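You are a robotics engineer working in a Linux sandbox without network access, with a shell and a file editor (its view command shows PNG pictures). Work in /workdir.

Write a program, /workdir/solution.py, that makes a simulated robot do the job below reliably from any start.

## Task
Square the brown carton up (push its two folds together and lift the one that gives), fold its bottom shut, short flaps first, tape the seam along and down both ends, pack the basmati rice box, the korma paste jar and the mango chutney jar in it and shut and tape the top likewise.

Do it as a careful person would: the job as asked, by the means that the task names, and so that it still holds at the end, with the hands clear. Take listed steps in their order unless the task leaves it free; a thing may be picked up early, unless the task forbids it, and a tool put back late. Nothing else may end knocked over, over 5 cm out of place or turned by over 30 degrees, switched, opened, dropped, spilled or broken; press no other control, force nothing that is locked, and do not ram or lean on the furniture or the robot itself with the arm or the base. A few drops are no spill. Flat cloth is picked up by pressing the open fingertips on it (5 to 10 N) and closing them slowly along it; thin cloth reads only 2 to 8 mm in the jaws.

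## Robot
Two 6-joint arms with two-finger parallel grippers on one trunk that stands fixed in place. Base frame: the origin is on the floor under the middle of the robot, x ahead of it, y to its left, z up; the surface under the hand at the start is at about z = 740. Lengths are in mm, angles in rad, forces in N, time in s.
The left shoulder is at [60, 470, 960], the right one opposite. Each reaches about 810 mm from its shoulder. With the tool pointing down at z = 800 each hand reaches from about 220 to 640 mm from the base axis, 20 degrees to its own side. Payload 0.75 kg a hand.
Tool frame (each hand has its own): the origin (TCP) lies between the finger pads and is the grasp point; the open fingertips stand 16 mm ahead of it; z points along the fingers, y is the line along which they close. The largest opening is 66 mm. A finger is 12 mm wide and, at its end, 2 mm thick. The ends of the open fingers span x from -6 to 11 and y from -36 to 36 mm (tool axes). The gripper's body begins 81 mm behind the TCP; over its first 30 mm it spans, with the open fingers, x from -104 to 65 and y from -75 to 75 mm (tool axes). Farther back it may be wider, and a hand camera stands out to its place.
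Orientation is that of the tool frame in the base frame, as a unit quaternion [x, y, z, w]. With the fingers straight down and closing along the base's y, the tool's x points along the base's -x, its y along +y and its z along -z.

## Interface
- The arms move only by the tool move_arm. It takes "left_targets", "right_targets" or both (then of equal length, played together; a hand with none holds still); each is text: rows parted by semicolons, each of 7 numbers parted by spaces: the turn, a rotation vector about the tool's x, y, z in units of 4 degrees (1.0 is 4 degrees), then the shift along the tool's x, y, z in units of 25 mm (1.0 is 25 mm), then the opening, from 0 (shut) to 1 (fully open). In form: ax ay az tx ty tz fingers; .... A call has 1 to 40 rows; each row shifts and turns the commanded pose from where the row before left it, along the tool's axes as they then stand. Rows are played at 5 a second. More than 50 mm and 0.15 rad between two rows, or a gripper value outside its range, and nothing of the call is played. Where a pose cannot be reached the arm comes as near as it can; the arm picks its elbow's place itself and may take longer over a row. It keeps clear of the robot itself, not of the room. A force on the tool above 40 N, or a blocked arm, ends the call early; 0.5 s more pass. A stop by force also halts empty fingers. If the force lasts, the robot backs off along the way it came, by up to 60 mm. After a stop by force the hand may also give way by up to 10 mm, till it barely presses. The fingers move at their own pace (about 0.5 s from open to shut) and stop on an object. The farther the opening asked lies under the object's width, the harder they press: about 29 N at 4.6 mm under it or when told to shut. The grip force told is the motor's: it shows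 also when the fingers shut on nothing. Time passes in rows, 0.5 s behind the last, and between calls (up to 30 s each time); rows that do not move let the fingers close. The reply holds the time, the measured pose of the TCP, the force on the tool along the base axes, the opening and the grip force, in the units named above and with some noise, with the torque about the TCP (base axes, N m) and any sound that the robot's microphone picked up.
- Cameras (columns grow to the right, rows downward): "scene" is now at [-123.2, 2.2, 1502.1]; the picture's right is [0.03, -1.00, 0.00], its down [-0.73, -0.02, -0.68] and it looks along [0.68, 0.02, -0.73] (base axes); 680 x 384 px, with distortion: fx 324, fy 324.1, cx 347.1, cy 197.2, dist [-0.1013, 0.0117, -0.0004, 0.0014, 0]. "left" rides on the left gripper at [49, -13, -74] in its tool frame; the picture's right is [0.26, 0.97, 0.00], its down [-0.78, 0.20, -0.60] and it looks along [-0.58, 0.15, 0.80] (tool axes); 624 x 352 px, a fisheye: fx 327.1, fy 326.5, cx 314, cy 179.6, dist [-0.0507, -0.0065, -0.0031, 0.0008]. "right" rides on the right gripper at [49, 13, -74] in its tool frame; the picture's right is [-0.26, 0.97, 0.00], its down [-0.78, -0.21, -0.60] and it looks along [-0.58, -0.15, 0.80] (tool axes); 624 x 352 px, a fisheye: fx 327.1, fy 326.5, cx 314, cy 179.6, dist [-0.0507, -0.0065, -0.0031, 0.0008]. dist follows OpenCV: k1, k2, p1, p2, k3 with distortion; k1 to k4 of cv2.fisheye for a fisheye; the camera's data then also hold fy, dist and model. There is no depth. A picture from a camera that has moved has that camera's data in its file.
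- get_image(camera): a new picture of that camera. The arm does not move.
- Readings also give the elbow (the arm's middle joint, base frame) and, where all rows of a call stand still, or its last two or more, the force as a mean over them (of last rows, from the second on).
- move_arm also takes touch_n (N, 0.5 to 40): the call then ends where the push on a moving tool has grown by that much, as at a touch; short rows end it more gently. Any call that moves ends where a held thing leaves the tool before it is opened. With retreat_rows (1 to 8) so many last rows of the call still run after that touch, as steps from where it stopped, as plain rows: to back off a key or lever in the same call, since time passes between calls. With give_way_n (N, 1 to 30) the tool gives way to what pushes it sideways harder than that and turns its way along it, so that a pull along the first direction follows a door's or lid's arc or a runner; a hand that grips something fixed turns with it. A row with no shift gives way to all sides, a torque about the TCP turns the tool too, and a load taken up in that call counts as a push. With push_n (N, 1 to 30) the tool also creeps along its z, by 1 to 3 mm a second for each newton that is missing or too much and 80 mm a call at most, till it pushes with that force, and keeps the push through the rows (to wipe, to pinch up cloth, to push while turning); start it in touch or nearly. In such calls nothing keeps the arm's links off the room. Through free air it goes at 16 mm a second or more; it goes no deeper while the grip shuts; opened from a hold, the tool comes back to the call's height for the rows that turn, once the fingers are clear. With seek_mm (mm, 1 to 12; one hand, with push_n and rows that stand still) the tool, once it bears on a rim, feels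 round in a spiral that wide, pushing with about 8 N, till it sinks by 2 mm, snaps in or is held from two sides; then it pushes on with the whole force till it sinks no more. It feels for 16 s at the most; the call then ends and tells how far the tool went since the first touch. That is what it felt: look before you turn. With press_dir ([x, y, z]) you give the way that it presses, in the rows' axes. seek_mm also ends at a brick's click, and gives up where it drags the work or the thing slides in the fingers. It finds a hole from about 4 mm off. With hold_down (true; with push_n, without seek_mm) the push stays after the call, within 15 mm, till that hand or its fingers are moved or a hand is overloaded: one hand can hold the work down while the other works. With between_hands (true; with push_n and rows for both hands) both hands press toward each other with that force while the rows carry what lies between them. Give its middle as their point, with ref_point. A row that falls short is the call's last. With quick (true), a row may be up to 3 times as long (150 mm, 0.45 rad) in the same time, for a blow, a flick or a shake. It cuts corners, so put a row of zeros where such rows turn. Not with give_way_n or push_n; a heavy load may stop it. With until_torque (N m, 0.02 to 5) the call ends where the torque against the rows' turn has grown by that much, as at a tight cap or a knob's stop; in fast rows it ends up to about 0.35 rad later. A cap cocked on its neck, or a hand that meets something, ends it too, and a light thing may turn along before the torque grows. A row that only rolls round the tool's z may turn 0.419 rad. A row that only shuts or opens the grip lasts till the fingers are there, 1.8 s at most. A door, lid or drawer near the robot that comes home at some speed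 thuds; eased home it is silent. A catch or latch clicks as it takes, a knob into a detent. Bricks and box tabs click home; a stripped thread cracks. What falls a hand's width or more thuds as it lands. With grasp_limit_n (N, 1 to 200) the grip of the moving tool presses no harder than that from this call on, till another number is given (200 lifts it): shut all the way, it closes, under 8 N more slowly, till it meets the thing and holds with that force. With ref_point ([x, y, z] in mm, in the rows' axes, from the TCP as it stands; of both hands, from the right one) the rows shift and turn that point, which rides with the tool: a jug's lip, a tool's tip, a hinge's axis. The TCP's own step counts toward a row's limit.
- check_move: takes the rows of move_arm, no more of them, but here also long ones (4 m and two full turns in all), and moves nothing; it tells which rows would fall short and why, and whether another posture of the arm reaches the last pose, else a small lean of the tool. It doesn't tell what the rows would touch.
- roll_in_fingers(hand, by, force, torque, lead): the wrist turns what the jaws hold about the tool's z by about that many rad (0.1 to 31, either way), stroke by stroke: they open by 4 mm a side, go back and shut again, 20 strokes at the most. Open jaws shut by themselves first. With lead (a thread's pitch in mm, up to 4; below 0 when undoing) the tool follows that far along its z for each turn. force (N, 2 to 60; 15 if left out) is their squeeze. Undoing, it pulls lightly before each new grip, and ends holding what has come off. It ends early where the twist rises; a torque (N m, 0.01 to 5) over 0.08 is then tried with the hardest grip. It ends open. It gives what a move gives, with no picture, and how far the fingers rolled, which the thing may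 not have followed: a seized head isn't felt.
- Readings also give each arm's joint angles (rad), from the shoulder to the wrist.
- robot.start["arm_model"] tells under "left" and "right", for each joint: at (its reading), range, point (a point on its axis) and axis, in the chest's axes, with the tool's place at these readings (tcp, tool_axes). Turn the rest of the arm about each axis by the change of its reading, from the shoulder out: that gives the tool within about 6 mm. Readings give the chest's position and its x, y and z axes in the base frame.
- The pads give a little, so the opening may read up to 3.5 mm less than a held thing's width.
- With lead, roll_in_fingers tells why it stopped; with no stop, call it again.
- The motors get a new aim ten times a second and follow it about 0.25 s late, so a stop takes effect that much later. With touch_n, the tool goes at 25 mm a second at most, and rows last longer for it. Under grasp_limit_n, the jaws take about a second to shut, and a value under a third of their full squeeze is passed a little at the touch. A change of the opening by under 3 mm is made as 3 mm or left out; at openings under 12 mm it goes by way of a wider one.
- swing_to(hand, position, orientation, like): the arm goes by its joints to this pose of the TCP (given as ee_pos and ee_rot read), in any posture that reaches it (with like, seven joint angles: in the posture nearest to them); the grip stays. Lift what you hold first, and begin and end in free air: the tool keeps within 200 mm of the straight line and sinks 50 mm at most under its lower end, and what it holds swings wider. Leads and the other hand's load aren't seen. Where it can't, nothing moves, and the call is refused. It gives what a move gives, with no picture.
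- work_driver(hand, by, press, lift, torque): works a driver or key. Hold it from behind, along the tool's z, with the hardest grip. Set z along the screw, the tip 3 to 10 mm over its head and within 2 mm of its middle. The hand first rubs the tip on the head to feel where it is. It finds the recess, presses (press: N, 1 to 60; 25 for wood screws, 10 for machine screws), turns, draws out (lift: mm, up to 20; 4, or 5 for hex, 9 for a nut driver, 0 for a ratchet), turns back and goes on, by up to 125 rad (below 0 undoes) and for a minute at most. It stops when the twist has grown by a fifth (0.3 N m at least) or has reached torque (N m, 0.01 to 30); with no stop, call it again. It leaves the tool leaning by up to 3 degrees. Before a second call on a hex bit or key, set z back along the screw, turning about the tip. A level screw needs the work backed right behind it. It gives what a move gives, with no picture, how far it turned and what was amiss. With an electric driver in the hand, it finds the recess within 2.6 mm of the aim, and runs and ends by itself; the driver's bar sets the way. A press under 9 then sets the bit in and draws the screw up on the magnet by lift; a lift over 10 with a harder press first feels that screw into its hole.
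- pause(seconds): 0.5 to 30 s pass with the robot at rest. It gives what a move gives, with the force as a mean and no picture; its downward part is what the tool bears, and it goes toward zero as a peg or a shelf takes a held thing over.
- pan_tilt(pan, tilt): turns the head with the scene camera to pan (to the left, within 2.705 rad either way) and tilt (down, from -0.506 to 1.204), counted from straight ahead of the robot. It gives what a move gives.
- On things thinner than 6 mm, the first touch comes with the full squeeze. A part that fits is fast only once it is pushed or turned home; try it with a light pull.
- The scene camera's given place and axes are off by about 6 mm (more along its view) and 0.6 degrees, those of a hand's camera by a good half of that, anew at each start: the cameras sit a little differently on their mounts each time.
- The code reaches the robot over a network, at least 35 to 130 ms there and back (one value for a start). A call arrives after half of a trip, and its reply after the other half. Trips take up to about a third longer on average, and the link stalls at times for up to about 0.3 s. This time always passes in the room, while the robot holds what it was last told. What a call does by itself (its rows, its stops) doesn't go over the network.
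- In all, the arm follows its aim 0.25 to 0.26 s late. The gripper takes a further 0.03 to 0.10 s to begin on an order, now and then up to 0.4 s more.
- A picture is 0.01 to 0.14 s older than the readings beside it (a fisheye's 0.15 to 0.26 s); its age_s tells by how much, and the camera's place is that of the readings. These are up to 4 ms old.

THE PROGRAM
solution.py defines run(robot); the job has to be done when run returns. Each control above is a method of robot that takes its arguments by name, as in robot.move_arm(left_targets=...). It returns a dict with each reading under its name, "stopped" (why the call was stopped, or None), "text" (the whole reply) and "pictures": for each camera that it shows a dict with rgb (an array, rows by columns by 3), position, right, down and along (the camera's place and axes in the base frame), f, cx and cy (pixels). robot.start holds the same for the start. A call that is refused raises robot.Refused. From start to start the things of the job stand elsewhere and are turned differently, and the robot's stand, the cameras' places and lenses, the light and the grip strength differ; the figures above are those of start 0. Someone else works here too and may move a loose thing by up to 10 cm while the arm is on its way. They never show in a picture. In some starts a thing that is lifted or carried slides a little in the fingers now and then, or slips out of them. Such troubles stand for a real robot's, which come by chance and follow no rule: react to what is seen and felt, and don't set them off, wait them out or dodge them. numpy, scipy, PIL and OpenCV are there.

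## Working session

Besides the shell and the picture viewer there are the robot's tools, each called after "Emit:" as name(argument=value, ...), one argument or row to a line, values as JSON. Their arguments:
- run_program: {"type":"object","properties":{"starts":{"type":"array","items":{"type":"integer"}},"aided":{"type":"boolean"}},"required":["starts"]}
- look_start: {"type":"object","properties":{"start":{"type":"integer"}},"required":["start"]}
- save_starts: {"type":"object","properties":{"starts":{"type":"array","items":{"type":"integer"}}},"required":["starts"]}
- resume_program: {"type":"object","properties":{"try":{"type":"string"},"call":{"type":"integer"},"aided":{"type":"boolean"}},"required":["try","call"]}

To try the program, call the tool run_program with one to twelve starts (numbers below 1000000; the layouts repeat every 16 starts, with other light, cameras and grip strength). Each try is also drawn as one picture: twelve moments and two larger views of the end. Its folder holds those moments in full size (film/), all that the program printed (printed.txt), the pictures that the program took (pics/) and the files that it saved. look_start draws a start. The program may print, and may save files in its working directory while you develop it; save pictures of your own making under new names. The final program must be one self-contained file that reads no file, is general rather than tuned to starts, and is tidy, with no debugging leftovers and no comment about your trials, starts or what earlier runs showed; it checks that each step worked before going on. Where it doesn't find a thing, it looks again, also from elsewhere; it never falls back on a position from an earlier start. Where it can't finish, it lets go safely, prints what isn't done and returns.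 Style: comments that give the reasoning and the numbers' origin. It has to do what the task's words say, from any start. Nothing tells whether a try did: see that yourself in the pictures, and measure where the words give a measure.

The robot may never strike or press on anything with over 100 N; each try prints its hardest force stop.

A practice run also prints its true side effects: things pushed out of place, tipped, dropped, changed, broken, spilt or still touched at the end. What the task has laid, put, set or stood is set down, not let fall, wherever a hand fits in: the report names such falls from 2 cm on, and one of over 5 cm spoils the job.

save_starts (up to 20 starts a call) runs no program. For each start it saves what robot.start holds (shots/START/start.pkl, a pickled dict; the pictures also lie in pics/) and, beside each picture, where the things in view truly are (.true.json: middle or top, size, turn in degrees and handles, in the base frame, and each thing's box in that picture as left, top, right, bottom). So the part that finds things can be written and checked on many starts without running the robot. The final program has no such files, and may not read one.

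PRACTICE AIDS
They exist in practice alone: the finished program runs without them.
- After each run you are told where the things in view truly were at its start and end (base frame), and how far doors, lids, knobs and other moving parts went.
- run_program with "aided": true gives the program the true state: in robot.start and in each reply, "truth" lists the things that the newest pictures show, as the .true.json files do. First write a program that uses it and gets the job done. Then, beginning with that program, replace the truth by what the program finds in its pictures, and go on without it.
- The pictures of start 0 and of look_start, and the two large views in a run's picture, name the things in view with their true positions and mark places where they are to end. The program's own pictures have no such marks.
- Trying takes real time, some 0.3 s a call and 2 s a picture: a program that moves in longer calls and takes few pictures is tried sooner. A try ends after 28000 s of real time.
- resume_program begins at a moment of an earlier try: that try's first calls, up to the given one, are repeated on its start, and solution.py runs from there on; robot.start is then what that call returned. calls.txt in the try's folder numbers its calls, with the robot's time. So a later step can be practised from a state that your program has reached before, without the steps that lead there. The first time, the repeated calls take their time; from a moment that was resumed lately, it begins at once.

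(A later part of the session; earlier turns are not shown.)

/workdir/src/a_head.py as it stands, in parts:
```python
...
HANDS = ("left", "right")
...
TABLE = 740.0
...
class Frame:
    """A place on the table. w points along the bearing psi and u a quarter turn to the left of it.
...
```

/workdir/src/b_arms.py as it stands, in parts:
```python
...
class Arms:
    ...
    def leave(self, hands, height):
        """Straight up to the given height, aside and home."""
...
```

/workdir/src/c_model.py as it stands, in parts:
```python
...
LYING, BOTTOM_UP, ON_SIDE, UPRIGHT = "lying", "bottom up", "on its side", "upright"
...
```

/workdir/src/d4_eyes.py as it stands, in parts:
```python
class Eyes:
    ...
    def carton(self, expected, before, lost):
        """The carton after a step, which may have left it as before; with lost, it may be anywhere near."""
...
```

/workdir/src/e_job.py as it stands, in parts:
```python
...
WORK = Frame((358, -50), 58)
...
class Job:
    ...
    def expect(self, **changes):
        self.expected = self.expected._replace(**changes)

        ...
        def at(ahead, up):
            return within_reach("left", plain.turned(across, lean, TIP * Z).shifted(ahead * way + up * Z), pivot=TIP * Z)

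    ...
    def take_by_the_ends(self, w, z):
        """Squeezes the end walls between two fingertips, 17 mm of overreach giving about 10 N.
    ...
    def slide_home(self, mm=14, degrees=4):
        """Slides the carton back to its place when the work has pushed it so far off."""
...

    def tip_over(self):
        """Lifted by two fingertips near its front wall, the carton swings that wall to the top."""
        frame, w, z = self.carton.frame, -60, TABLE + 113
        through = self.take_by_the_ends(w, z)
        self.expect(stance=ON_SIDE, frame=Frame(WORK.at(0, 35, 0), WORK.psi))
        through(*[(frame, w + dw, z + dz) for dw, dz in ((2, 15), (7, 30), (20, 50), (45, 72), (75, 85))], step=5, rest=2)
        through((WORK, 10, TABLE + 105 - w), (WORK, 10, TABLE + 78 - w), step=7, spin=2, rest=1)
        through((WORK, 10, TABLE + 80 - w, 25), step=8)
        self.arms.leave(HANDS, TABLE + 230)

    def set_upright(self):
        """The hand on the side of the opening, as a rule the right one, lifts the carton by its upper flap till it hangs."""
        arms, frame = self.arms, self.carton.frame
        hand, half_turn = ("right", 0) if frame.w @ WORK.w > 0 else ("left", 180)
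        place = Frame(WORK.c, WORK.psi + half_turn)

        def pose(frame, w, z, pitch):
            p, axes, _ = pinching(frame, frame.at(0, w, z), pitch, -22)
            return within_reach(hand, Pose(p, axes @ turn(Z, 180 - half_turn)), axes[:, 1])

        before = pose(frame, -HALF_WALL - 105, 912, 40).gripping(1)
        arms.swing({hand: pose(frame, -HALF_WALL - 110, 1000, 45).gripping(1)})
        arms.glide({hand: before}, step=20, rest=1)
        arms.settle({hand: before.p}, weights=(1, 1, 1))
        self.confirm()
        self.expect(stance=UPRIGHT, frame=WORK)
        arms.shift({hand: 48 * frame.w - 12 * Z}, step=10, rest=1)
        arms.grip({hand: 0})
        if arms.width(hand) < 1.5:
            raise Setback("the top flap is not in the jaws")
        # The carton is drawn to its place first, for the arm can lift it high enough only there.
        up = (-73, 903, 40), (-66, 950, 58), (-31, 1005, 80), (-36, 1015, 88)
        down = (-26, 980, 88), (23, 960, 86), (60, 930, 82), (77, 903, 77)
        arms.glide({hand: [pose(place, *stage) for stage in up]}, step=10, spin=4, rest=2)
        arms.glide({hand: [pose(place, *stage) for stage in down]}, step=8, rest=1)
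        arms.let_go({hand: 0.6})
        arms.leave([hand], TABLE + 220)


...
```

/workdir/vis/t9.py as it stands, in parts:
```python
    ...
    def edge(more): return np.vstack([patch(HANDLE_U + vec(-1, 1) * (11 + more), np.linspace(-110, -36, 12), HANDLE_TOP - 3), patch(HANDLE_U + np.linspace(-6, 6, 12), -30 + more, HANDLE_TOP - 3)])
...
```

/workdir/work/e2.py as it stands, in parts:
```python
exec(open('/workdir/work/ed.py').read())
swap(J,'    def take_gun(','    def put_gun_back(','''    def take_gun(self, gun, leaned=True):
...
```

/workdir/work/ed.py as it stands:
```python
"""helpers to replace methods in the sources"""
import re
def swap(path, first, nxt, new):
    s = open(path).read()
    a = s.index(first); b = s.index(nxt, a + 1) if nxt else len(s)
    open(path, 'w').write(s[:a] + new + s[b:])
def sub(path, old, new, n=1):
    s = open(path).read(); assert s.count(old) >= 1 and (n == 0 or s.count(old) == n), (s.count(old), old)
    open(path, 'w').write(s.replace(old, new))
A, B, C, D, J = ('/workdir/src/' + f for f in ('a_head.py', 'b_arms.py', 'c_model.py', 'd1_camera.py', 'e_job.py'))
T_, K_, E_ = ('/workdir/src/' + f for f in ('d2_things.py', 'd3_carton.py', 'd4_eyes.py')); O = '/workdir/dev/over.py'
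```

```bash
cd /workdir; tail -n +8 $(ls -dt runs/* | head -1)/log.txt | cut -c1-200
```

```text
  [266] l [217 -64 857] e[-21   0  -9] F[-8 18  4] w0.0 | r [ 433 -192  852] e[ 15 -20 -14] F[18  0 -4] w0.0 | (357,-75) 62 t0 ftf=2 lw=88
      TIP turned 0 centre [-13. -21. 867.] tips in body [ 60. 119.  23.] [  62. -115.   28.]
  [267] l [215 -62 856] e[-24   1 -25] F[-5  0 -5] w0.0 | r [ 430 -191  863] e[ 11 -20 -18] F[ 6 -3 -7] w0.0 | (354,-72) 61 t3 lw=88
      TIP turned 0 centre [ -9. -21. 872.] tips in body [ 60. 120.  23.] [  61. -114.   29.]
  [268] l [218 -58 868] e[-23   0 -28] F[-4 -3 -7] w0.0 | r [ 434 -186  878] e[ 12 -20 -18] F[ 6 -3 -6] w0.0 | (359,-67) 61 t7 lw=88
      TIP turned 6 centre [-10. -13. 880.] tips in body [ 60. 119.  23.] [  61. -114.   29.]
  [269] l [225 -50 892] e[-22  -3 -24] F[ -3 -11  -4] w0.0 | r [ 443 -175  902] e[ 14 -20 -14] F[ 2 -6 -3] w0.0 | (368,-55) 62 t19 lw=88
      TIP turned 19 centre [-11.   1. 890.] tips in body [ 59. 120.  25.] [  60. -114.   28.]
  [270] l [241 -28 917] e[-19  -3 -21] F[ -3 -10  -4] w0.0 | r [ 457 -154  931] e[ 16 -21  -7] F[-6 -9  0] w0.0 | (383,-39) 61 t45 lw=88
      TIP turned 45 centre [-16.  22. 889.] tips in body [ 57. 120.  28.] [  58. -114.   27.]
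  [271] l [259  -1 930] e[-16  -2 -21] F[ -2 -11  -3] w0.0 | r [ 473 -129  942] e[ 18 -23  -9] F[ -7 -10  -2] w0.0 | (382,-46) 59 t8 lw=88
      TIP turned 98 centre [-18.  17. 861.] tips in body [ 55. 120.  32.] [  63. -114.   30.]
== enough @ 272
```

```bash
cd /workdir && sed -i 's/^PARTS = .*/PARTS = [(0,), (1,), (2,), (3, 4)]/' work/x_tip.py && ./bld from=178_start178@261 x=work/x_tip.py; for f in runs/1[4-7]*/log.txt; do s=${f#*start}; s=${s%/*}; if [ $((s%16)) = 2 ]; then grep "${f:5:-8}" work/t.txt; fi; done
```

```text
153_start82 L w -58 z 858  R w -70 z 850 sq 40 -> 39 [380, -35, 58, 9] 
157_start114 L w -57 z 857  R w -68 z 851 sq 41 -> 39 [381, -38, 57, 10] 
163_start130 L w -53 z 858  R w -70 z 850 sq 41 -> 39 [381, -38, 58, 8] 
171_start162 L w -57 z 857  R w -68 z 851 sq 41 ->  0 [403, 18, 62, 0] SLIP
174_start162 L w -60 z 856  R w -66 z 852 sq 40 ->  3 [323, -139, 57, 0] SLIP
174_start162 L w -63 z 855  R w -64 z 856 sq 41 -> 38 [352, -103, 57, 38] 
178_start162 L w -57 z 856  R w -64 z 851 sq 40 -> 39 [370, -52, 58, 25] 
178_start178 L w -60 z 857  R w -67 z 852 sq 40 ->  4 [363, -116, 26, 0] SLIP
```

Emit:
resume_program(
  try="178_start178",
  call=261,
  aided=true,
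)

```text
start 178: the program ran to its end; ended at 583 s after 10 calls; force stops 0; side effects: kit carton right is still touched; kit carton left is still touched; picture: runs/182_start178/film.png
truly, at the start (base frame, mm): brown carton middle [401.0, -248.0, 742.0], turned -102.0 degrees; basmati rice box middle [400.0, 42.0, 773.0], turned 103.0 degrees; brown carton inside top [357.0, -239.0, 818.0], turned -102.0 degrees; korma paste jar middle [312.0, 194.0, 773.0], turned 125.0 degrees; mango chutney jar middle [545.0, 93.0, 773.0], turned -130.0 degrees; lid middle [312.0, 194.0, 802.0], turned 125.0 degrees; brown carton left bottom flap middle [325.0, -196.0, 748.0], turned to 0.0 degrees (shut 90.0, open 0.0); brown carton front bottom flap middle [314.0, -229.0, 742.0], turned to 0.0 degrees (shut 90.0, open 0.0); brown carton left wall middle [408.0, -214.0, 748.0], turned to 2.0 degrees (shut 90.0, open 0.0); gold star middle [395.0, 245.0, 777.0], turned -90.0 degrees; lid middle [545.0, 93.0, 802.0], turned -130.0 degrees; brown carton back bottom flap middle [282.0, -376.0, 751.0], turned to 0.0 degrees (shut 90.0, open 0.0); brown carton left top flap middle [491.0, -232.0, 748.0], turned to 0.0 degrees (shut 90.0, open 0.0); brown carton front top flap middle [487.0, -267.0, 742.0], turned to 0.0 degrees (shut 90.0, open 0.0); wooden bead middle [330.0, 306.0, 752.0], turned 90.0 degrees; brown carton back wall middle [369.0, -395.0, 751.0], turned to 178.0 degrees (shut 90.0, open 0.0)
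truly, at the end (base frame, mm): brown carton middle [387.0, -32.0, 930.0], turned -31.0 degrees; basmati rice box middle [517.0, 176.0, 773.0], turned 179.0 degrees; brown carton inside top [399.0, -14.0, 844.0], turned -31.0 degrees; korma paste jar middle [312.0, 194.0, 773.0], turned 125.0 degrees; mango chutney jar middle [273.0, 263.0, 773.0], turned -137.0 degrees; brown carton left wall middle [283.0, 5.0, 855.0], turned to 88.0 degrees (shut 90.0, open 0.0); brown carton left top flap middle [240.0, -64.0, 878.0], turned to -0.7 degrees (shut 90.0, open 0.0); brown carton right top flap middle [433.0, -179.0, 880.0], turned to 0.2 degrees (shut 90.0, open 0.0); brown carton right wall middle [475.0, -109.0, 857.0], turned to 88.0 degrees (shut 90.0, open 0.0); brown carton front top flap middle [343.0, -106.0, 953.0], turned to 1.0 degrees (shut 90.0, open 0.0); brown carton front bottom flap middle [407.0, 0.0, 879.0], turned to 90.2 degrees (shut 90.0, open 0.0); brown carton back wall middle [371.0, -71.0, 782.0], turned to 92.0 degrees (shut 90.0, open 0.0); brown carton back top flap middle [327.0, -145.0, 806.0], turned to 0.3 degrees (shut 90.0, open 0.0); lid middle [312.0, 194.0, 802.0], turned 125.0 degrees; carton leaflet middle [660.0, -252.0, 873.0], turned -96.0 degrees; lid middle [273.0, 263.0, 802.0], turned -137.0 degrees
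truly, parts that move: brown carton left bottom flap turns from 90 (shut) to 0 (open) degrees: 0 at the start, 0 to 90.8 on the way, 90 at the end; brown carton front bottom flap turns from 90 (shut) to 0 (open) degrees: 0 at the start, 0 to 90.3 on the way, 90.2 at the end; brown carton left wall turns from 90 (shut) to 0 (open) degrees: 2 at the start, 2 to 88 on the way, 88 at the end; brown carton back bottom flap turns from 90 (shut) to 0 (open) degrees: 0 at the start, 0 to 90.3 on the way, 90.3 at the end; brown carton left top flap turns from 90 (shut) to 0 (open) degrees: 0 at the start, -0.7 to 0 on the way, -0.7 at the end; brown carton front top flap turns from 90 (shut) to 0 (open) degrees: 0 at the start, 0 to 1.8 on the way, 1 at the end; brown carton back wall turns from 90 (shut) to 0 (open) degrees: 178 at the start, 92 to 178 on the way, 92 at the end; brown carton right bottom flap turns from 90 (shut) to 0 (open) degrees: 90.2 at the start, 90 to 90.2 on the way, 90 at the end
```

```bash
cd /workdir; tail -n +8 $(ls -dt runs/* | head -1)/log.txt | cut -c1-200
```

```text
  [266] l [217 -64 856] e[-21   1 -10] F[-8 14  4] w0.0 | r [ 433 -192  852] e[ 14 -20 -14] F[15 -1 -4] w0.0 | (358,-75) 61 t0 ftf=2 lw=88
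      TIP turned -0 centre [-13. -21. 867.] tips in body [ 60. 119.  23.] [  61. -115.   29.]
  [267] l [215 -61 856] e[-24   2 -25] F[-6  3 -4] w0.0 | r [ 430 -191  863] e[ 10 -20 -18] F[ 6 -3 -6] w0.0 | (354,-72) 61 t3 lw=88
      TIP turned 0 centre [ -9. -21. 872.] tips in body [ 59. 119.  24.] [  61. -114.   29.]
  [268] l [218 -57 868] e[-23   1 -28] F[-4 -3 -7] w0.0 | r [ 433 -186  878] e[ 11 -20 -18] F[ 7 -3 -6] w0.0 | (359,-66) 61 t7 lw=88
      TIP turned 6 centre [ -9. -13. 880.] tips in body [ 59. 120.  24.] [  61. -114.   29.]
  [269] l [225 -50 892] e[-22  -3 -24] F[ -4 -11  -6] w0.0 | r [ 442 -175  902] e[ 14 -20 -14] F[ 0 -6 -2] w0.0 | (368,-55) 62 t20 lw=88
      TIP turned 19 centre [-11.   1. 890.] tips in body [ 59. 120.  26.] [  60. -114.   28.]
  [270] l [258  -1 929] e[-16  -2 -22] F[ -3 -10  -4] w0.0 | r [ 473 -129  943] e[ 17 -22  -8] F[ -8 -10  -2] w0.0 | (379,-52) 59 t16 lw=88
      TIP turned 106 centre [-19.  10. 856.] tips in body [ 55. 120.  34.] [  65. -114.   34.]
== enough @ 271
```

```bash
cd /workdir && python3 - <<'E'
import re
s=open('work/x_tip.py').read()
s=re.sub(r'    S = \[.*\n','    S = [(frame, w, z + 27)] + [(WORK, a, TABLE + b) for a, b in ROLLING]\n',s)
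s=re.sub(r'PARTS = .*\n','PARTS = [(0,), (1,), (2,), (3,), (4,), (5,)]\nROLLING = (-68, 176), (-15, 176), (35, 165), (55, 145), (10, 138)\n',s)
open('work/x_tip.py','w').write(s)
E
./bld from=178_start178@261 x=work/x_tip.py
```

```text
(no output)
```

Emit:
resume_program(
  try="178_start178",
  call=261,
  aided=true,
)

```text
start 178: the program ran to its end; ended at 589 s after 12 calls; force stops 0; side effects: kit carton right is still touched; kit carton left is still touched; picture: runs/183_start178/film.png
truly, at the start (base frame, mm): brown carton middle [401.0, -248.0, 742.0], turned -102.0 degrees; basmati rice box middle [400.0, 42.0, 773.0], turned 103.0 degrees; brown carton inside top [357.0, -239.0, 818.0], turned -102.0 degrees; korma paste jar middle [312.0, 194.0, 773.0], turned 125.0 degrees; mango chutney jar middle [545.0, 93.0, 773.0], turned -130.0 degrees; lid middle [312.0, 194.0, 802.0], turned 125.0 degrees; brown carton left bottom flap middle [325.0, -196.0, 748.0], turned to 0.0 degrees (shut 90.0, open 0.0); brown carton front bottom flap middle [314.0, -229.0, 742.0], turned to 0.0 degrees (shut 90.0, open 0.0); brown carton left wall middle [408.0, -214.0, 748.0], turned to 2.0 degrees (shut 90.0, open 0.0); gold star middle [395.0, 245.0, 777.0], turned -90.0 degrees; lid middle [545.0, 93.0, 802.0], turned -130.0 degrees; brown carton back bottom flap middle [282.0, -376.0, 751.0], turned to 0.0 degrees (shut 90.0, open 0.0); brown carton left top flap middle [491.0, -232.0, 748.0], turned to 0.0 degrees (shut 90.0, open 0.0); brown carton front top flap middle [487.0, -267.0, 742.0], turned to 0.0 degrees (shut 90.0, open 0.0); wooden bead middle [330.0, 306.0, 752.0], turned 90.0 degrees; brown carton back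 wall middle [369.0, -395.0, 751.0], turned to 178.0 degrees (shut 90.0, open 0.0)
truly, at the end (base frame, mm): brown carton middle [383.0, -21.0, 896.0], turned -32.0 degrees; basmati rice box middle [517.0, 176.0, 773.0], turned 179.0 degrees; brown carton inside top [408.0, 18.0, 820.0], turned -32.0 degrees; korma paste jar middle [312.0, 194.0, 773.0], turned 125.0 degrees; mango chutney jar middle [273.0, 263.0, 773.0], turned -137.0 degrees; brown carton left wall middle [292.0, 39.0, 820.0], turned to 88.0 degrees (shut 90.0, open 0.0); brown carton right wall middle [481.0, -81.0, 819.0], turned to 88.0 degrees (shut 90.0, open 0.0); brown carton right top flap middle [435.0, -153.0, 818.0], turned to 0.2 degrees (shut 90.0, open 0.0); brown carton left top flap middle [246.0, -32.0, 818.0], turned to -1.2 degrees (shut 90.0, open 0.0); brown carton front top flap middle [336.0, -96.0, 894.0], turned to 1.2 degrees (shut 90.0, open 0.0); brown carton front bottom flap middle [411.0, 22.0, 859.0], turned to 90.2 degrees (shut 90.0, open 0.0); brown carton back bottom flap middle [416.0, 21.0, 782.0], turned to 90.3 degrees (shut 90.0, open 0.0); brown carton back wall middle [389.0, -21.0, 743.0], turned to 92.0 degrees (shut 90.0, open 0.0); brown carton back top flap middle [341.0, -96.0, 742.0], turned to 1.0 degrees (shut 90.0, open 0.0); lid middle [312.0, 194.0, 802.0], turned 125.0 degrees; carton leaflet middle [660.0, -252.0, 873.0], turned -96.0 degrees
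truly, parts that move: brown carton left bottom flap turns from 90 (shut) to 0 (open) degrees: 0 at the start, 0 to 90.8 on the way, 90 at the end; brown carton front bottom flap turns from 90 (shut) to 0 (open) degrees: 0 at the start, 0 to 90.3 on the way, 90.2 at the end; brown carton left wall turns from 90 (shut) to 0 (open) degrees: 2 at the start, 2 to 88 on the way, 88 at the end; brown carton back bottom flap turns from 90 (shut) to 0 (open) degrees: 0 at the start, 0 to 90.3 on the way, 90.3 at the end; brown carton left top flap turns from 90 (shut) to 0 (open) degrees: 0 at the start, -1.2 to 0 on the way, -1.2 at the end; brown carton front top flap turns from 90 (shut) to 0 (open) degrees: 0 at the start, 0 to 2.4 on the way, 1.2 at the end; brown carton back wall turns from 90 (shut) to 0 (open) degrees: 178 at the start, 92 to 178 on the way, 92 at the end; brown carton right bottom flap turns from 90 (shut) to 0 (open) degrees: 90.2 at the start, 90 to 90.2 on the way, 90 at the end
```

```bash
cd /workdir; tail -n +8 $(ls -dt runs/* | head -1)/log.txt | cut -c1-200
```

```text
  [266] l [217 -64 857] e[-21   0  -9] F[-8 17  4] w0.0 | r [ 433 -192  852] e[ 14 -20 -14] F[18  0 -4] w0.0 | (358,-74) 61 t0 ftf=2 lw=88
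      TIP turned -0 centre [-13. -21. 867.] tips in body [ 60. 120.  23.] [  62. -115.   28.]
  [267] l [215 -61 862] e[-22   4 -31] F[-5  1 -8] w0.0 | r [ 429 -191  875] e[ 11 -19 -18] F[ 6 -3 -7] w0.0 | (355,-71) 60 t6 lw=88
      TIP turned 3 centre [ -9. -19. 878.] tips in body [ 60. 119.  23.] [  61. -114.   29.]
  [268] l [212 -54 905] e[-21  -2 -25] F[ -4 -10  -4] w0.0 | r [ 425 -186  914] e[ 16 -19 -15] F[15  0 -4] w0.0 | (355,-64) 60 t28 lw=88
      TIP turned 28 centre [ -5. -13. 893.] tips in body [ 59. 120.  26.] [  59. -114.   28.]
  [269] l [241 -10 912] e[-19  -3 -17] F[-3 -9  1] w0.0 | r [ 453 -144  921] e[ 16 -22  -8] F[ -6 -10   0] w0.0 | (383,-26) 59 t44 btf=5 lw=88
      TIP turned 44 centre [ -8.  34. 883.] tips in body [ 57. 120.  28.] [  58. -114.   26.]
  [270] l [273  33 903] e[-14  -3 -15] F[-2 -7  1] w0.0 | r [ 484 -103  912] e[ 20 -24  -6] F[ -7 -11   1] w0.0 | (410,7) 58 t26 lw=88
      TIP turned 64 centre [-13.  76. 859.] tips in body [ 51. 120.  32.] [  57. -114.   26.]
  [271] l [284  51 884] e[-13  -1 -14] F[-2 -4 -1] w0.0 | r [494 -87 890] e[ 20 -25  -8] F[-10 -12   1] w0.0 | (409,5) 56 t3 lw=88
      TIP turned 93 centre [-14.  74. 822.] tips in body [ 47. 120.  34.] [  53. -114.   27.]
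  [272] l [259  19 879] e[-15   4 -13] F[-8 14  1] w0.0 | r [ 468 -121  875] e[ 18 -20 -16] F[20  6  0] w0.0 | (386,-21) 58 t1 lw=88
      TIP turned 89 centre [ -9.  39. 820.] tips in body [ 47. 120.  34.] [  42. -115.   35.]
== enough @ 273
```

```bash
cd /workdir && python3 - <<'E'
exec(open('/workdir/work/ed.py').read())
swap(J,'    def tip_over(self):','    def set_upright(self):','''    def tip_over(self):
        """Lifted by two fingertips near its front wall, the carton rolls over its back flap's edge onto its side.

        Swinging freely, it would work out of the fingertips, so they keep just inside their arc of 170 mm round that edge.
        """
        self.slide_home(35, 10)
        through = self.take_by_the_ends(-60, TABLE + 113)
        self.expect(stance=ON_SIDE, frame=Frame(WORK.at(0, 35, 0), WORK.psi))
        arc = [(WORK, w, TABLE + z) for w, z in ((-68, 176), (-15, 176), (35, 165), (55, 145), (10, 138))]
        through((self.carton.frame, -60, TABLE + 140), *arc, step=5, spin=2, rest=1)
        through((WORK, 10, TABLE + 140, 25), step=8)
        self.arms.leave(HANDS, TABLE + 230)

''')
E
grep -n "slide_home" src/e_job.py; ./bld from=178_start178@261 stop=splay
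```

```text
643:            self.slide_home(25, 8)
695:        self.slide_home(25, 8)
711:        self.slide_home()
966:        self.slide_home()
1027:    def slide_home(self, mm=14, degrees=4):
1046:        self.slide_home(35, 10)
```

Emit:
resume_program(
  try="178_start178",
  call=261,
  aided=true,
)

```text
start 178: the program ran to its end; ended at 620 s after 23 calls; force stops 0; side effects: none; picture: runs/184_start178/film.png
truly, at the start (base frame, mm): brown carton middle [401.0, -248.0, 742.0], turned -102.0 degrees; basmati rice box middle [400.0, 42.0, 773.0], turned 103.0 degrees; brown carton inside top [357.0, -239.0, 818.0], turned -102.0 degrees; korma paste jar middle [312.0, 194.0, 773.0], turned 125.0 degrees; mango chutney jar middle [545.0, 93.0, 773.0], turned -130.0 degrees; lid middle [312.0, 194.0, 802.0], turned 125.0 degrees; brown carton left bottom flap middle [325.0, -196.0, 748.0], turned to 0.0 degrees (shut 90.0, open 0.0); brown carton front bottom flap middle [314.0, -229.0, 742.0], turned to 0.0 degrees (shut 90.0, open 0.0); brown carton left wall middle [408.0, -214.0, 748.0], turned to 2.0 degrees (shut 90.0, open 0.0); gold star middle [395.0, 245.0, 777.0], turned -90.0 degrees; lid middle [545.0, 93.0, 802.0], turned -130.0 degrees; brown carton back bottom flap middle [282.0, -376.0, 751.0], turned to 0.0 degrees (shut 90.0, open 0.0); brown carton left top flap middle [491.0, -232.0, 748.0], turned to 0.0 degrees (shut 90.0, open 0.0); brown carton front top flap middle [487.0, -267.0, 742.0], turned to 0.0 degrees (shut 90.0, open 0.0); wooden bead middle [330.0, 306.0, 752.0], turned 90.0 degrees; brown carton back wall middle [369.0, -395.0, 751.0], turned to 178.0 degrees (shut 90.0, open 0.0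)
truly, at the end (base frame, mm): brown carton middle [409.0, 17.0, 792.0], turned -31.0 degrees; basmati rice box middle [517.0, 176.0, 773.0], turned 179.0 degrees; brown carton inside top [369.0, -49.0, 748.0], turned -31.0 degrees; korma paste jar middle [312.0, 194.0, 773.0], turned 125.0 degrees; mango chutney jar middle [273.0, 263.0, 773.0], turned -137.0 degrees; wooden bead middle [330.0, 430.0, 752.0], turned 90.0 degrees; wooden bead middle [330.0, 368.0, 752.0], turned 90.0 degrees; wooden bead middle [392.0, 399.0, 752.0], turned 90.0 degrees; lid middle [273.0, 263.0, 802.0], turned -137.0 degrees; red candle middle [482.0, 408.0, 773.0], turned 90.0 degrees; wooden bead middle [392.0, 337.0, 752.0], turned 90.0 degrees; wooden bead middle [330.0, 306.0, 752.0], turned 90.0 degrees; white candle middle [482.0, 363.0, 773.0], turned 90.0 degrees; red tree stand middle [435.0, 610.0, 855.0], turned -90.0 degrees; red candle middle [527.0, 408.0, 773.0], turned 90.0 degrees; red tape gun middle [460.0, -615.0, 769.0], turned 9.0 degrees
truly, parts that move: brown carton left bottom flap turns from 90 (shut) to 0 (open) degrees: 0 at the start, 0 to 90.8 on the way, 90 at the end; brown carton front bottom flap turns from 90 (shut) to 0 (open) degrees: 0 at the start, 0 to 90.3 on the way, 90.2 at the end; brown carton left wall turns from 90 (shut) to 0 (open) degrees: 2 at the start, 2 to 88 on the way, 88 at the end; brown carton back bottom flap turns from 90 (shut) to 0 (open) degrees: 0 at the start, 0 to 90.3 on the way, 90.3 at the end; brown carton left top flap turns from 90 (shut) to 0 (open) degrees: 0 at the start, -0.7 to 0 on the way, -0.7 at the end; brown carton front top flap turns from 90 (shut) to 0 (open) degrees: 0 at the start, -21.4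 to 16 on the way, 2.7 at the end; brown carton back wall turns from 90 (shut) to 0 (open) degrees: 178 at the start, 92 to 178 on the way, 92 at the end; brown carton right bottom flap turns from 90 (shut) to 0 (open) degrees: 90.2 at the start, 90 to 90.2 on the way, 90 at the end
```

```bash
cd /workdir; tail -n +8 $(ls -dt runs/* | head -1)/log.txt | cut -c1-170
```

```text
  [266] l [216 -64 857] e[-21   0 -10] F[-8 17  3] w0.0 | r [ 433 -192  852] e[ 14 -20 -14] F[18  0 -4] w0.0 | (358,-74) 61 t0 ftf=2 lw=88
  [267] l [280  46 890] e[-14  -1 -15] F[-2 -7  0] w0.0 | r [489 -92 897] e[ 19 -24  -8] F[-10 -12  -1] w0.0 | (402,-4) 56 t9 lw=88
  [268] l [259  19 879] e[-15   4 -13] F[-8 14  0] w0.0 | r [ 468 -121  876] e[ 18 -20 -15] F[16  2 -1] w0.0 | (387,-22) 57 t1 lw=88
  [269] l [237  39 878] e[ -1   2 -15] F[  4 -10  -4] w0.0 | r [ 482 -123  886] e[-3  0 -7] F[-14  -7   1] w0.0 | (384,-18) 56 t0 lw=88
  [270] l [197 139 962] e[ 1  1 -8] F[ 2 -8 -1] w0.0 | r [ 401 -192  958] e[  0   0 -12] F[11  5  0] w0.0 | (384,-18) 56 t0 lw=88
  [271] l [ 300  470 1052] e[103 331  82] F[ 2  0 -5] w0.0 | 
  [272] r [ 302 -469 1056] e[ -98 -277   86] F[7 0 2] w0.0 | 
-- @272
      carton score 567.39
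   [273] carton 0.5s: on its side [379.7 -14.5] psi 56.0 sh 90 flaps [90 90 90 90  0  0  0  0] | err [5.1 0.3] 0.2 true  sh 88 [90 90 90 90 -1  0  1  1] tilt 0
== 14 set_upright @272 t=595 real 32
  [274] r [ 290 -151  998] e[ 0 -3 -2] F[1 0 4] w66.0 | (383,-18) 56 t0 lw=88
  [275] r [ 292 -145  910] e[-1 -1 -2] F[1 1 4] w66.0 | (383,-18) 56 t0 lw=88
   [276] carton_by_hands 0.2s: on its side [380.3 -14.5] psi 56.2 sh 90 flaps [90 90 90 90  0  0  0  0] | err [4.3 0.7] 0.6 true  sh 88 [90 90 90 90 -1  0  1  1] tilt 0
  [277] r [ 317 -108  894] e[-3 -4 -6] F[-6 -5  2] w66.0 | (383,-18) 56 t0 lw=88
  [278] r [ 319 -104  902] e[0 0 2] F[-5 -6  8] w16.8 | (386,-14) 56 t0 ftf=-4 lw=88
  [279] r [ 339  -82 1007] e[ 0 -2 -8] F[-9 -9 -4] w2.4 | (317,-129) 58 t23 ftf=-21 lw=88
  [280] r [404  13 909] e[ 5 -3  6] F[ 4  0 12] w2.4 | (372,-48) 59 t4 ftf=16 lw=88
  [281] r [401  10 894] e[-3 -2 -9] F[-12 -13  -1] w39.4 | (371,-50) 59 t0 ftf=3 lw=88
  [282] r [339 -76 945] e[  0   2 -15] F[ 8  8 -2] w39.4 | (371,-50) 59 t0 ftf=3 lw=88
  [283] r [ 302 -469 1056] e[ -38 -392   96] F[7 0 2] w39.4 | 
-- @283
      carton score 838.26
   [284] carton 0.6s: upright [367.6 -47.5] psi 59.3 sh 90 flaps [90 90 90 90  0  0  0  0] | err [4.7 0.2] 0.4 true  sh 88 [90 90 90 90 -1  0  3  1] tilt 1
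== enough @ 284
```

```bash
cd /workdir && ./bld patience=99 loud=tape:1
```

```text
(no output)
```

Emit:
run_program(
  starts=[196,197,198,199,203,210,226,201,202,205,208,209],
  aided=true,
)

```text
start 196: the program ran to its end; ended at 1063 s after 478 calls; force stops 0; side effects: none; picture: runs/185_start196/film.png
truly, at the start (base frame, mm): brown carton middle [416.0, -123.0, 742.0], turned -95.0 degrees; basmati rice box middle [575.0, 154.0, 773.0], turned -12.0 degrees; brown carton inside top [372.0, -119.0, 818.0], turned -95.0 degrees; korma paste jar middle [304.0, 58.0, 773.0], turned 22.0 degrees; mango chutney jar middle [403.0, 205.0, 773.0], turned -109.0 degrees; lid middle [403.0, 205.0, 802.0], turned -109.0 degrees; lid middle [304.0, 58.0, 802.0], turned 22.0 degrees; brown carton left wall middle [419.0, -88.0, 748.0], turned to 2.0 degrees (shut 90.0, open 0.0); brown carton left bottom flap middle [335.0, -81.0, 748.0], turned to 0.0 degrees (shut 90.0, open 0.0); brown carton front bottom flap middle [328.0, -115.0, 742.0], turned to 0.0 degrees (shut 90.0, open 0.0); brown carton left top flap middle [504.0, -96.0, 748.0], turned to 0.0 degrees (shut 90.0, open 0.0); brown carton front top flap middle [505.0, -131.0, 742.0], turned to 0.0 degrees (shut 90.0, open 0.0); brown carton back wall middle [403.0, -273.0, 751.0], turned to 178.0 degrees (shut 90.0, open 0.0); brown carton back bottom flap middle [314.0, -265.0, 751.0], turned to 0.0 degrees (shut 90.0, open 0.0); brown carton back top flap middle [491.0, -280.0, 751.0], turned to 0.0 degrees (shut 90.0, open 0.0); gold star middle [395.0, 345.0, 777.0], turned -90.0 degrees
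truly, at the end (base frame, mm): brown carton middle [394.0, 9.0, 792.0], turned -31.0 degrees; wooden bead middle [330.0, 468.0, 752.0], turned 90.0 degrees; wooden bead middle [330.0, 406.0, 752.0], turned 90.0 degrees; wooden bead middle [330.0, 530.0, 752.0], turned 90.0 degrees; wooden bead middle [392.0, 437.0, 752.0], turned 90.0 degrees; red tape gun middle [410.0, -517.0, 769.0], turned 11.0 degrees; wooden bead middle [392.0, 499.0, 752.0], turned 90.0 degrees; gold star middle [395.0, 345.0, 777.0], turned -90.0 degrees; white candle middle [482.0, 463.0, 773.0], turned 90.0 degrees; red candle middle [482.0, 508.0, 773.0], turned 90.0 degrees; white candle middle [482.0, 418.0, 773.0], turned 90.0 degrees; red candle middle [482.0, 373.0, 773.0], turned 90.0 degrees; red candle middle [527.0, 463.0, 773.0], turned 90.0 degrees; red candle middle [527.0, 508.0, 773.0], turned 90.0 degrees; white candle middle [527.0, 418.0, 773.0], turned 90.0 degrees; candle holder middle [505.0, 440.0, 748.0], turned -90.0 degrees
truly, parts that move: brown carton left wall turns from 90 (shut) to 0 (open) degrees: 2 at the start, 2 to 135 on the way, 87.5 at the end; brown carton left bottom flap turns from 90 (shut) to 0 (open) degrees: 0 at the start, 0 to 149.5 on the way, 89.8 at the end; brown carton front bottom flap turns from 90 (shut) to 0 (open) degrees: 0 at the start, -0.6 to 90.6 on the way, 90 at the end; brown carton left top flap turns from 90 (shut) to 0 (open) degrees: 0 at the start, -72.7 to 110 on the way, 90 at the end; brown carton front top flap turns from 90 (shut) to 0 (open) degrees: 0 at the start, -72.1 to 90.3 on the way, 90.3 at the end; brown carton back wall turns from 90 (shut) to 0 (open) degrees: 178 at the start, 45 to 178 on the way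, 92.5 at the end; brown carton back bottom flap turns from 90 (shut) to 0 (open) degrees: 0 at the start, -2.9 to 90.6 on the way, 90 at the end; brown carton back top flap turns from 90 (shut) to 0 (open) degrees: 0 at the start, -77.6 to 90.4 on the way, 90.2 at the end

start 197: the program ran to its end; ended at 1118 s after 518 calls; force stops 0; side effects: none; picture: runs/185_start197/film.png
truly, at the start (base frame, mm): basmati rice box middle [664.0, 201.0, 773.0], turned -175.0 degrees; brown carton inside top [435.0, -70.0, 818.0], turned -108.0 degrees; korma paste jar middle [383.0, 107.0, 773.0], turned -79.0 degrees; mango chutney jar middle [548.0, 132.0, 773.0], turned 138.0 degrees; lid middle [383.0, 107.0, 802.0], turned -79.0 degrees; lid middle [548.0, 132.0, 802.0], turned 138.0 degrees; brown carton back bottom flap middle [347.0, -200.0, 751.0], turned to 0.0 degrees (shut 90.0, open 0.0); brown carton left bottom flap middle [407.0, -25.0, 748.0], turned to 0.0 degrees (shut 90.0, open 0.0); brown carton front bottom flap middle [393.0, -57.0, 742.0], turned to 0.0 degrees (shut 90.0, open 0.0); gold star middle [495.0, 345.0, 777.0], turned -90.0 degrees; brown carton back wall middle [432.0, -227.0, 751.0], turned to 178.0 degrees (shut 90.0, open 0.0); wooden bead middle [430.0, 406.0, 752.0], turned 90.0 degrees; brown carton left wall middle [488.0, -50.0, 748.0], turned to 2.0 degrees (shut 90.0, open 0.0); red candle middle [582.0, 373.0, 773.0], turned 90.0 degrees; wooden bead middle [492.0, 437.0, 752.0], turned 90.0 degrees; brown carton back top flap middle [517.0, -253.0, 751.0], turned to 0.0 degrees (shut 90.0, open 0.0)
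truly, at the end (base frame, mm): brown carton middle [391.0, 9.0, 792.0], turned -32.0 degrees; wooden bead middle [430.0, 468.0, 752.0], turned 90.0 degrees; wooden bead middle [430.0, 406.0, 752.0], turned 90.0 degrees; wooden bead middle [430.0, 530.0, 752.0], turned 90.0 degrees; wooden bead middle [492.0, 437.0, 752.0], turned 90.0 degrees; wooden bead middle [492.0, 499.0, 752.0], turned 90.0 degrees; gold star middle [495.0, 345.0, 777.0], turned -90.0 degrees; red tape gun middle [503.0, -504.0, 769.0], turned 21.0 degrees; white candle middle [582.0, 463.0, 773.0], turned 90.0 degrees; red candle middle [582.0, 508.0, 773.0], turned 90.0 degrees; white candle middle [582.0, 418.0, 773.0], turned 90.0 degrees; red candle middle [582.0, 373.0, 773.0], turned 90.0 degrees; red candle middle [627.0, 463.0, 773.0], turned 90.0 degrees; candle holder middle [605.0, 440.0, 748.0], turned -90.0 degrees; red candle middle [627.0, 508.0, 773.0], turned 90.0 degrees; white candle middle [627.0, 418.0, 773.0], turned 90.0 degrees
truly, parts that move: brown carton back bottom flap turns from 90 (shut) to 0 (open) degrees: 0 at the start, -4.7 to 90.3 on the way, 90 at the end; brown carton left bottom flap turns from 90 (shut) to 0 (open) degrees: 0 at the start, 0 to 149.6 on the way, 89.9 at the end; brown carton front bottom flap turns from 90 (shut) to 0 (open) degrees: 0 at the start, -1.4 to 90.3 on the way, 90 at the end; brown carton back wall turns from 90 (shut) to 0 (open) degrees: 178 at the start, 45 to 178 on the way, 92.5 at the end; brown carton left wall turns from 90 (shut) to 0 (open) degrees: 2 at the start, 2 to 135 on the way, 87.5 at the end; brown carton back top flap turns from 90 (shut) to 0 (open) degrees: 0 at the start, -77.4 to 90.4 on the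 way, 90.2 at the end; brown carton left top flap turns from 90 (shut) to 0 (open) degrees: 0 at the start, -73.4 to 111.2 on the way, 90 at the end; brown carton front top flap turns from 90 (shut) to 0 (open) degrees: 0 at the start, -74.6 to 90.3 on the way, 90.3 at the end

start 198: the program ran to its end; ended at 1181 s after 536 calls; force stops 0; side effects: none; picture: runs/185_start198/film.png
truly, at the start (base frame, mm): brown carton middle [445.0, -205.0, 742.0], turned -90.0 degrees; basmati rice box middle [490.0, -28.0, 773.0], turned -100.0 degrees; brown carton inside top [400.0, -205.0, 818.0], turned -90.0 degrees; korma paste jar middle [604.0, 99.0, 773.0], turned 142.0 degrees; mango chutney jar middle [493.0, 167.0, 773.0], turned 62.0 degrees; brown carton left bottom flap middle [360.0, -170.0, 748.0], turned to 0.0 degrees (shut 90.0, open 0.0); brown carton left wall middle [445.0, -170.0, 748.0], turned to 2.0 degrees (shut 90.0, open 0.0); brown carton front bottom flap middle [356.0, -205.0, 742.0], turned to 0.0 degrees (shut 90.0, open 0.0); lid middle [493.0, 167.0, 802.0], turned 62.0 degrees; brown carton back bottom flap middle [356.0, -355.0, 751.0], turned to 0.0 degrees (shut 90.0, open 0.0); brown carton left top flap middle [530.0, -170.0, 748.0], turned to 0.0 degrees (shut 90.0, open 0.0); brown carton back wall middle [445.0, -355.0, 751.0], turned to 178.0 degrees (shut 90.0, open 0.0); brown carton front top flap middle [534.0, -205.0, 742.0], turned to 0.0 degrees (shut 90.0, open 0.0); gold star middle [445.0, 245.0, 777.0], turned -90.0 degrees; brown carton back top flap middle [534.0, -355.0, 751.0], turned to 0.0 degrees (shut 90.0, open 0.0); wooden bead middle [380.0, 306.0, 752.0], turned 90.0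 degrees
truly, at the end (base frame, mm): brown carton middle [384.0, 13.0, 792.0], turned -31.0 degrees; wooden bead middle [380.0, 430.0, 752.0], turned 90.0 degrees; wooden bead middle [380.0, 368.0, 752.0], turned 90.0 degrees; wooden bead middle [442.0, 399.0, 752.0], turned 90.0 degrees; wooden bead middle [380.0, 306.0, 752.0], turned 90.0 degrees; red tape gun middle [435.0, -607.0, 769.0], turned 3.0 degrees; wooden bead middle [442.0, 337.0, 752.0], turned 90.0 degrees; red candle middle [532.0, 408.0, 773.0], turned 90.0 degrees; red tree stand middle [485.0, 610.0, 855.0], turned -90.0 degrees; white candle middle [532.0, 363.0, 773.0], turned 90.0 degrees; gold star middle [445.0, 245.0, 777.0], turned -90.0 degrees; white candle middle [532.0, 318.0, 773.0], turned 90.0 degrees; red candle middle [577.0, 408.0, 773.0], turned 90.0 degrees; red candle middle [577.0, 363.0, 773.0], turned 90.0 degrees; red candle middle [532.0, 273.0, 773.0], turned 90.0 degrees; candle holder middle [555.0, 340.0, 748.0], turned -90.0 degrees
truly, parts that move: brown carton left bottom flap turns from 90 (shut) to 0 (open) degrees: 0 at the start, 0 to 150.7 on the way, 89.9 at the end; brown carton left wall turns from 90 (shut) to 0 (open) degrees: 2 at the start, 2 to 135 on the way, 87.5 at the end; brown carton front bottom flap turns from 90 (shut) to 0 (open) degrees: 0 at the start, -0.2 to 90.4 on the way, 90 at the end; brown carton back bottom flap turns from 90 (shut) to 0 (open) degrees: 0 at the start, -2.7 to 90.5 on the way, 90 at the end; brown carton left top flap turns from 90 (shut) to 0 (open) degrees: 0 at the start, -73.9 to 109.7 on the way, 90 at the end; brown carton back wall turns from 90 (shut) to 0 (open) degrees: 178 at the start, 45 to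 178 on the way, 92.5 at the end; brown carton front top flap turns from 90 (shut) to 0 (open) degrees: 0 at the start, -74.2 to 90.3 on the way, 90.3 at the end; brown carton back top flap turns from 90 (shut) to 0 (open) degrees: 0 at the start, -76.4 to 90.4 on the way, 90.2 at the end

start 199: the program ran to its end; ended at 1067 s after 487 calls; force stops 0; side effects: none; picture: runs/185_start199/film.png
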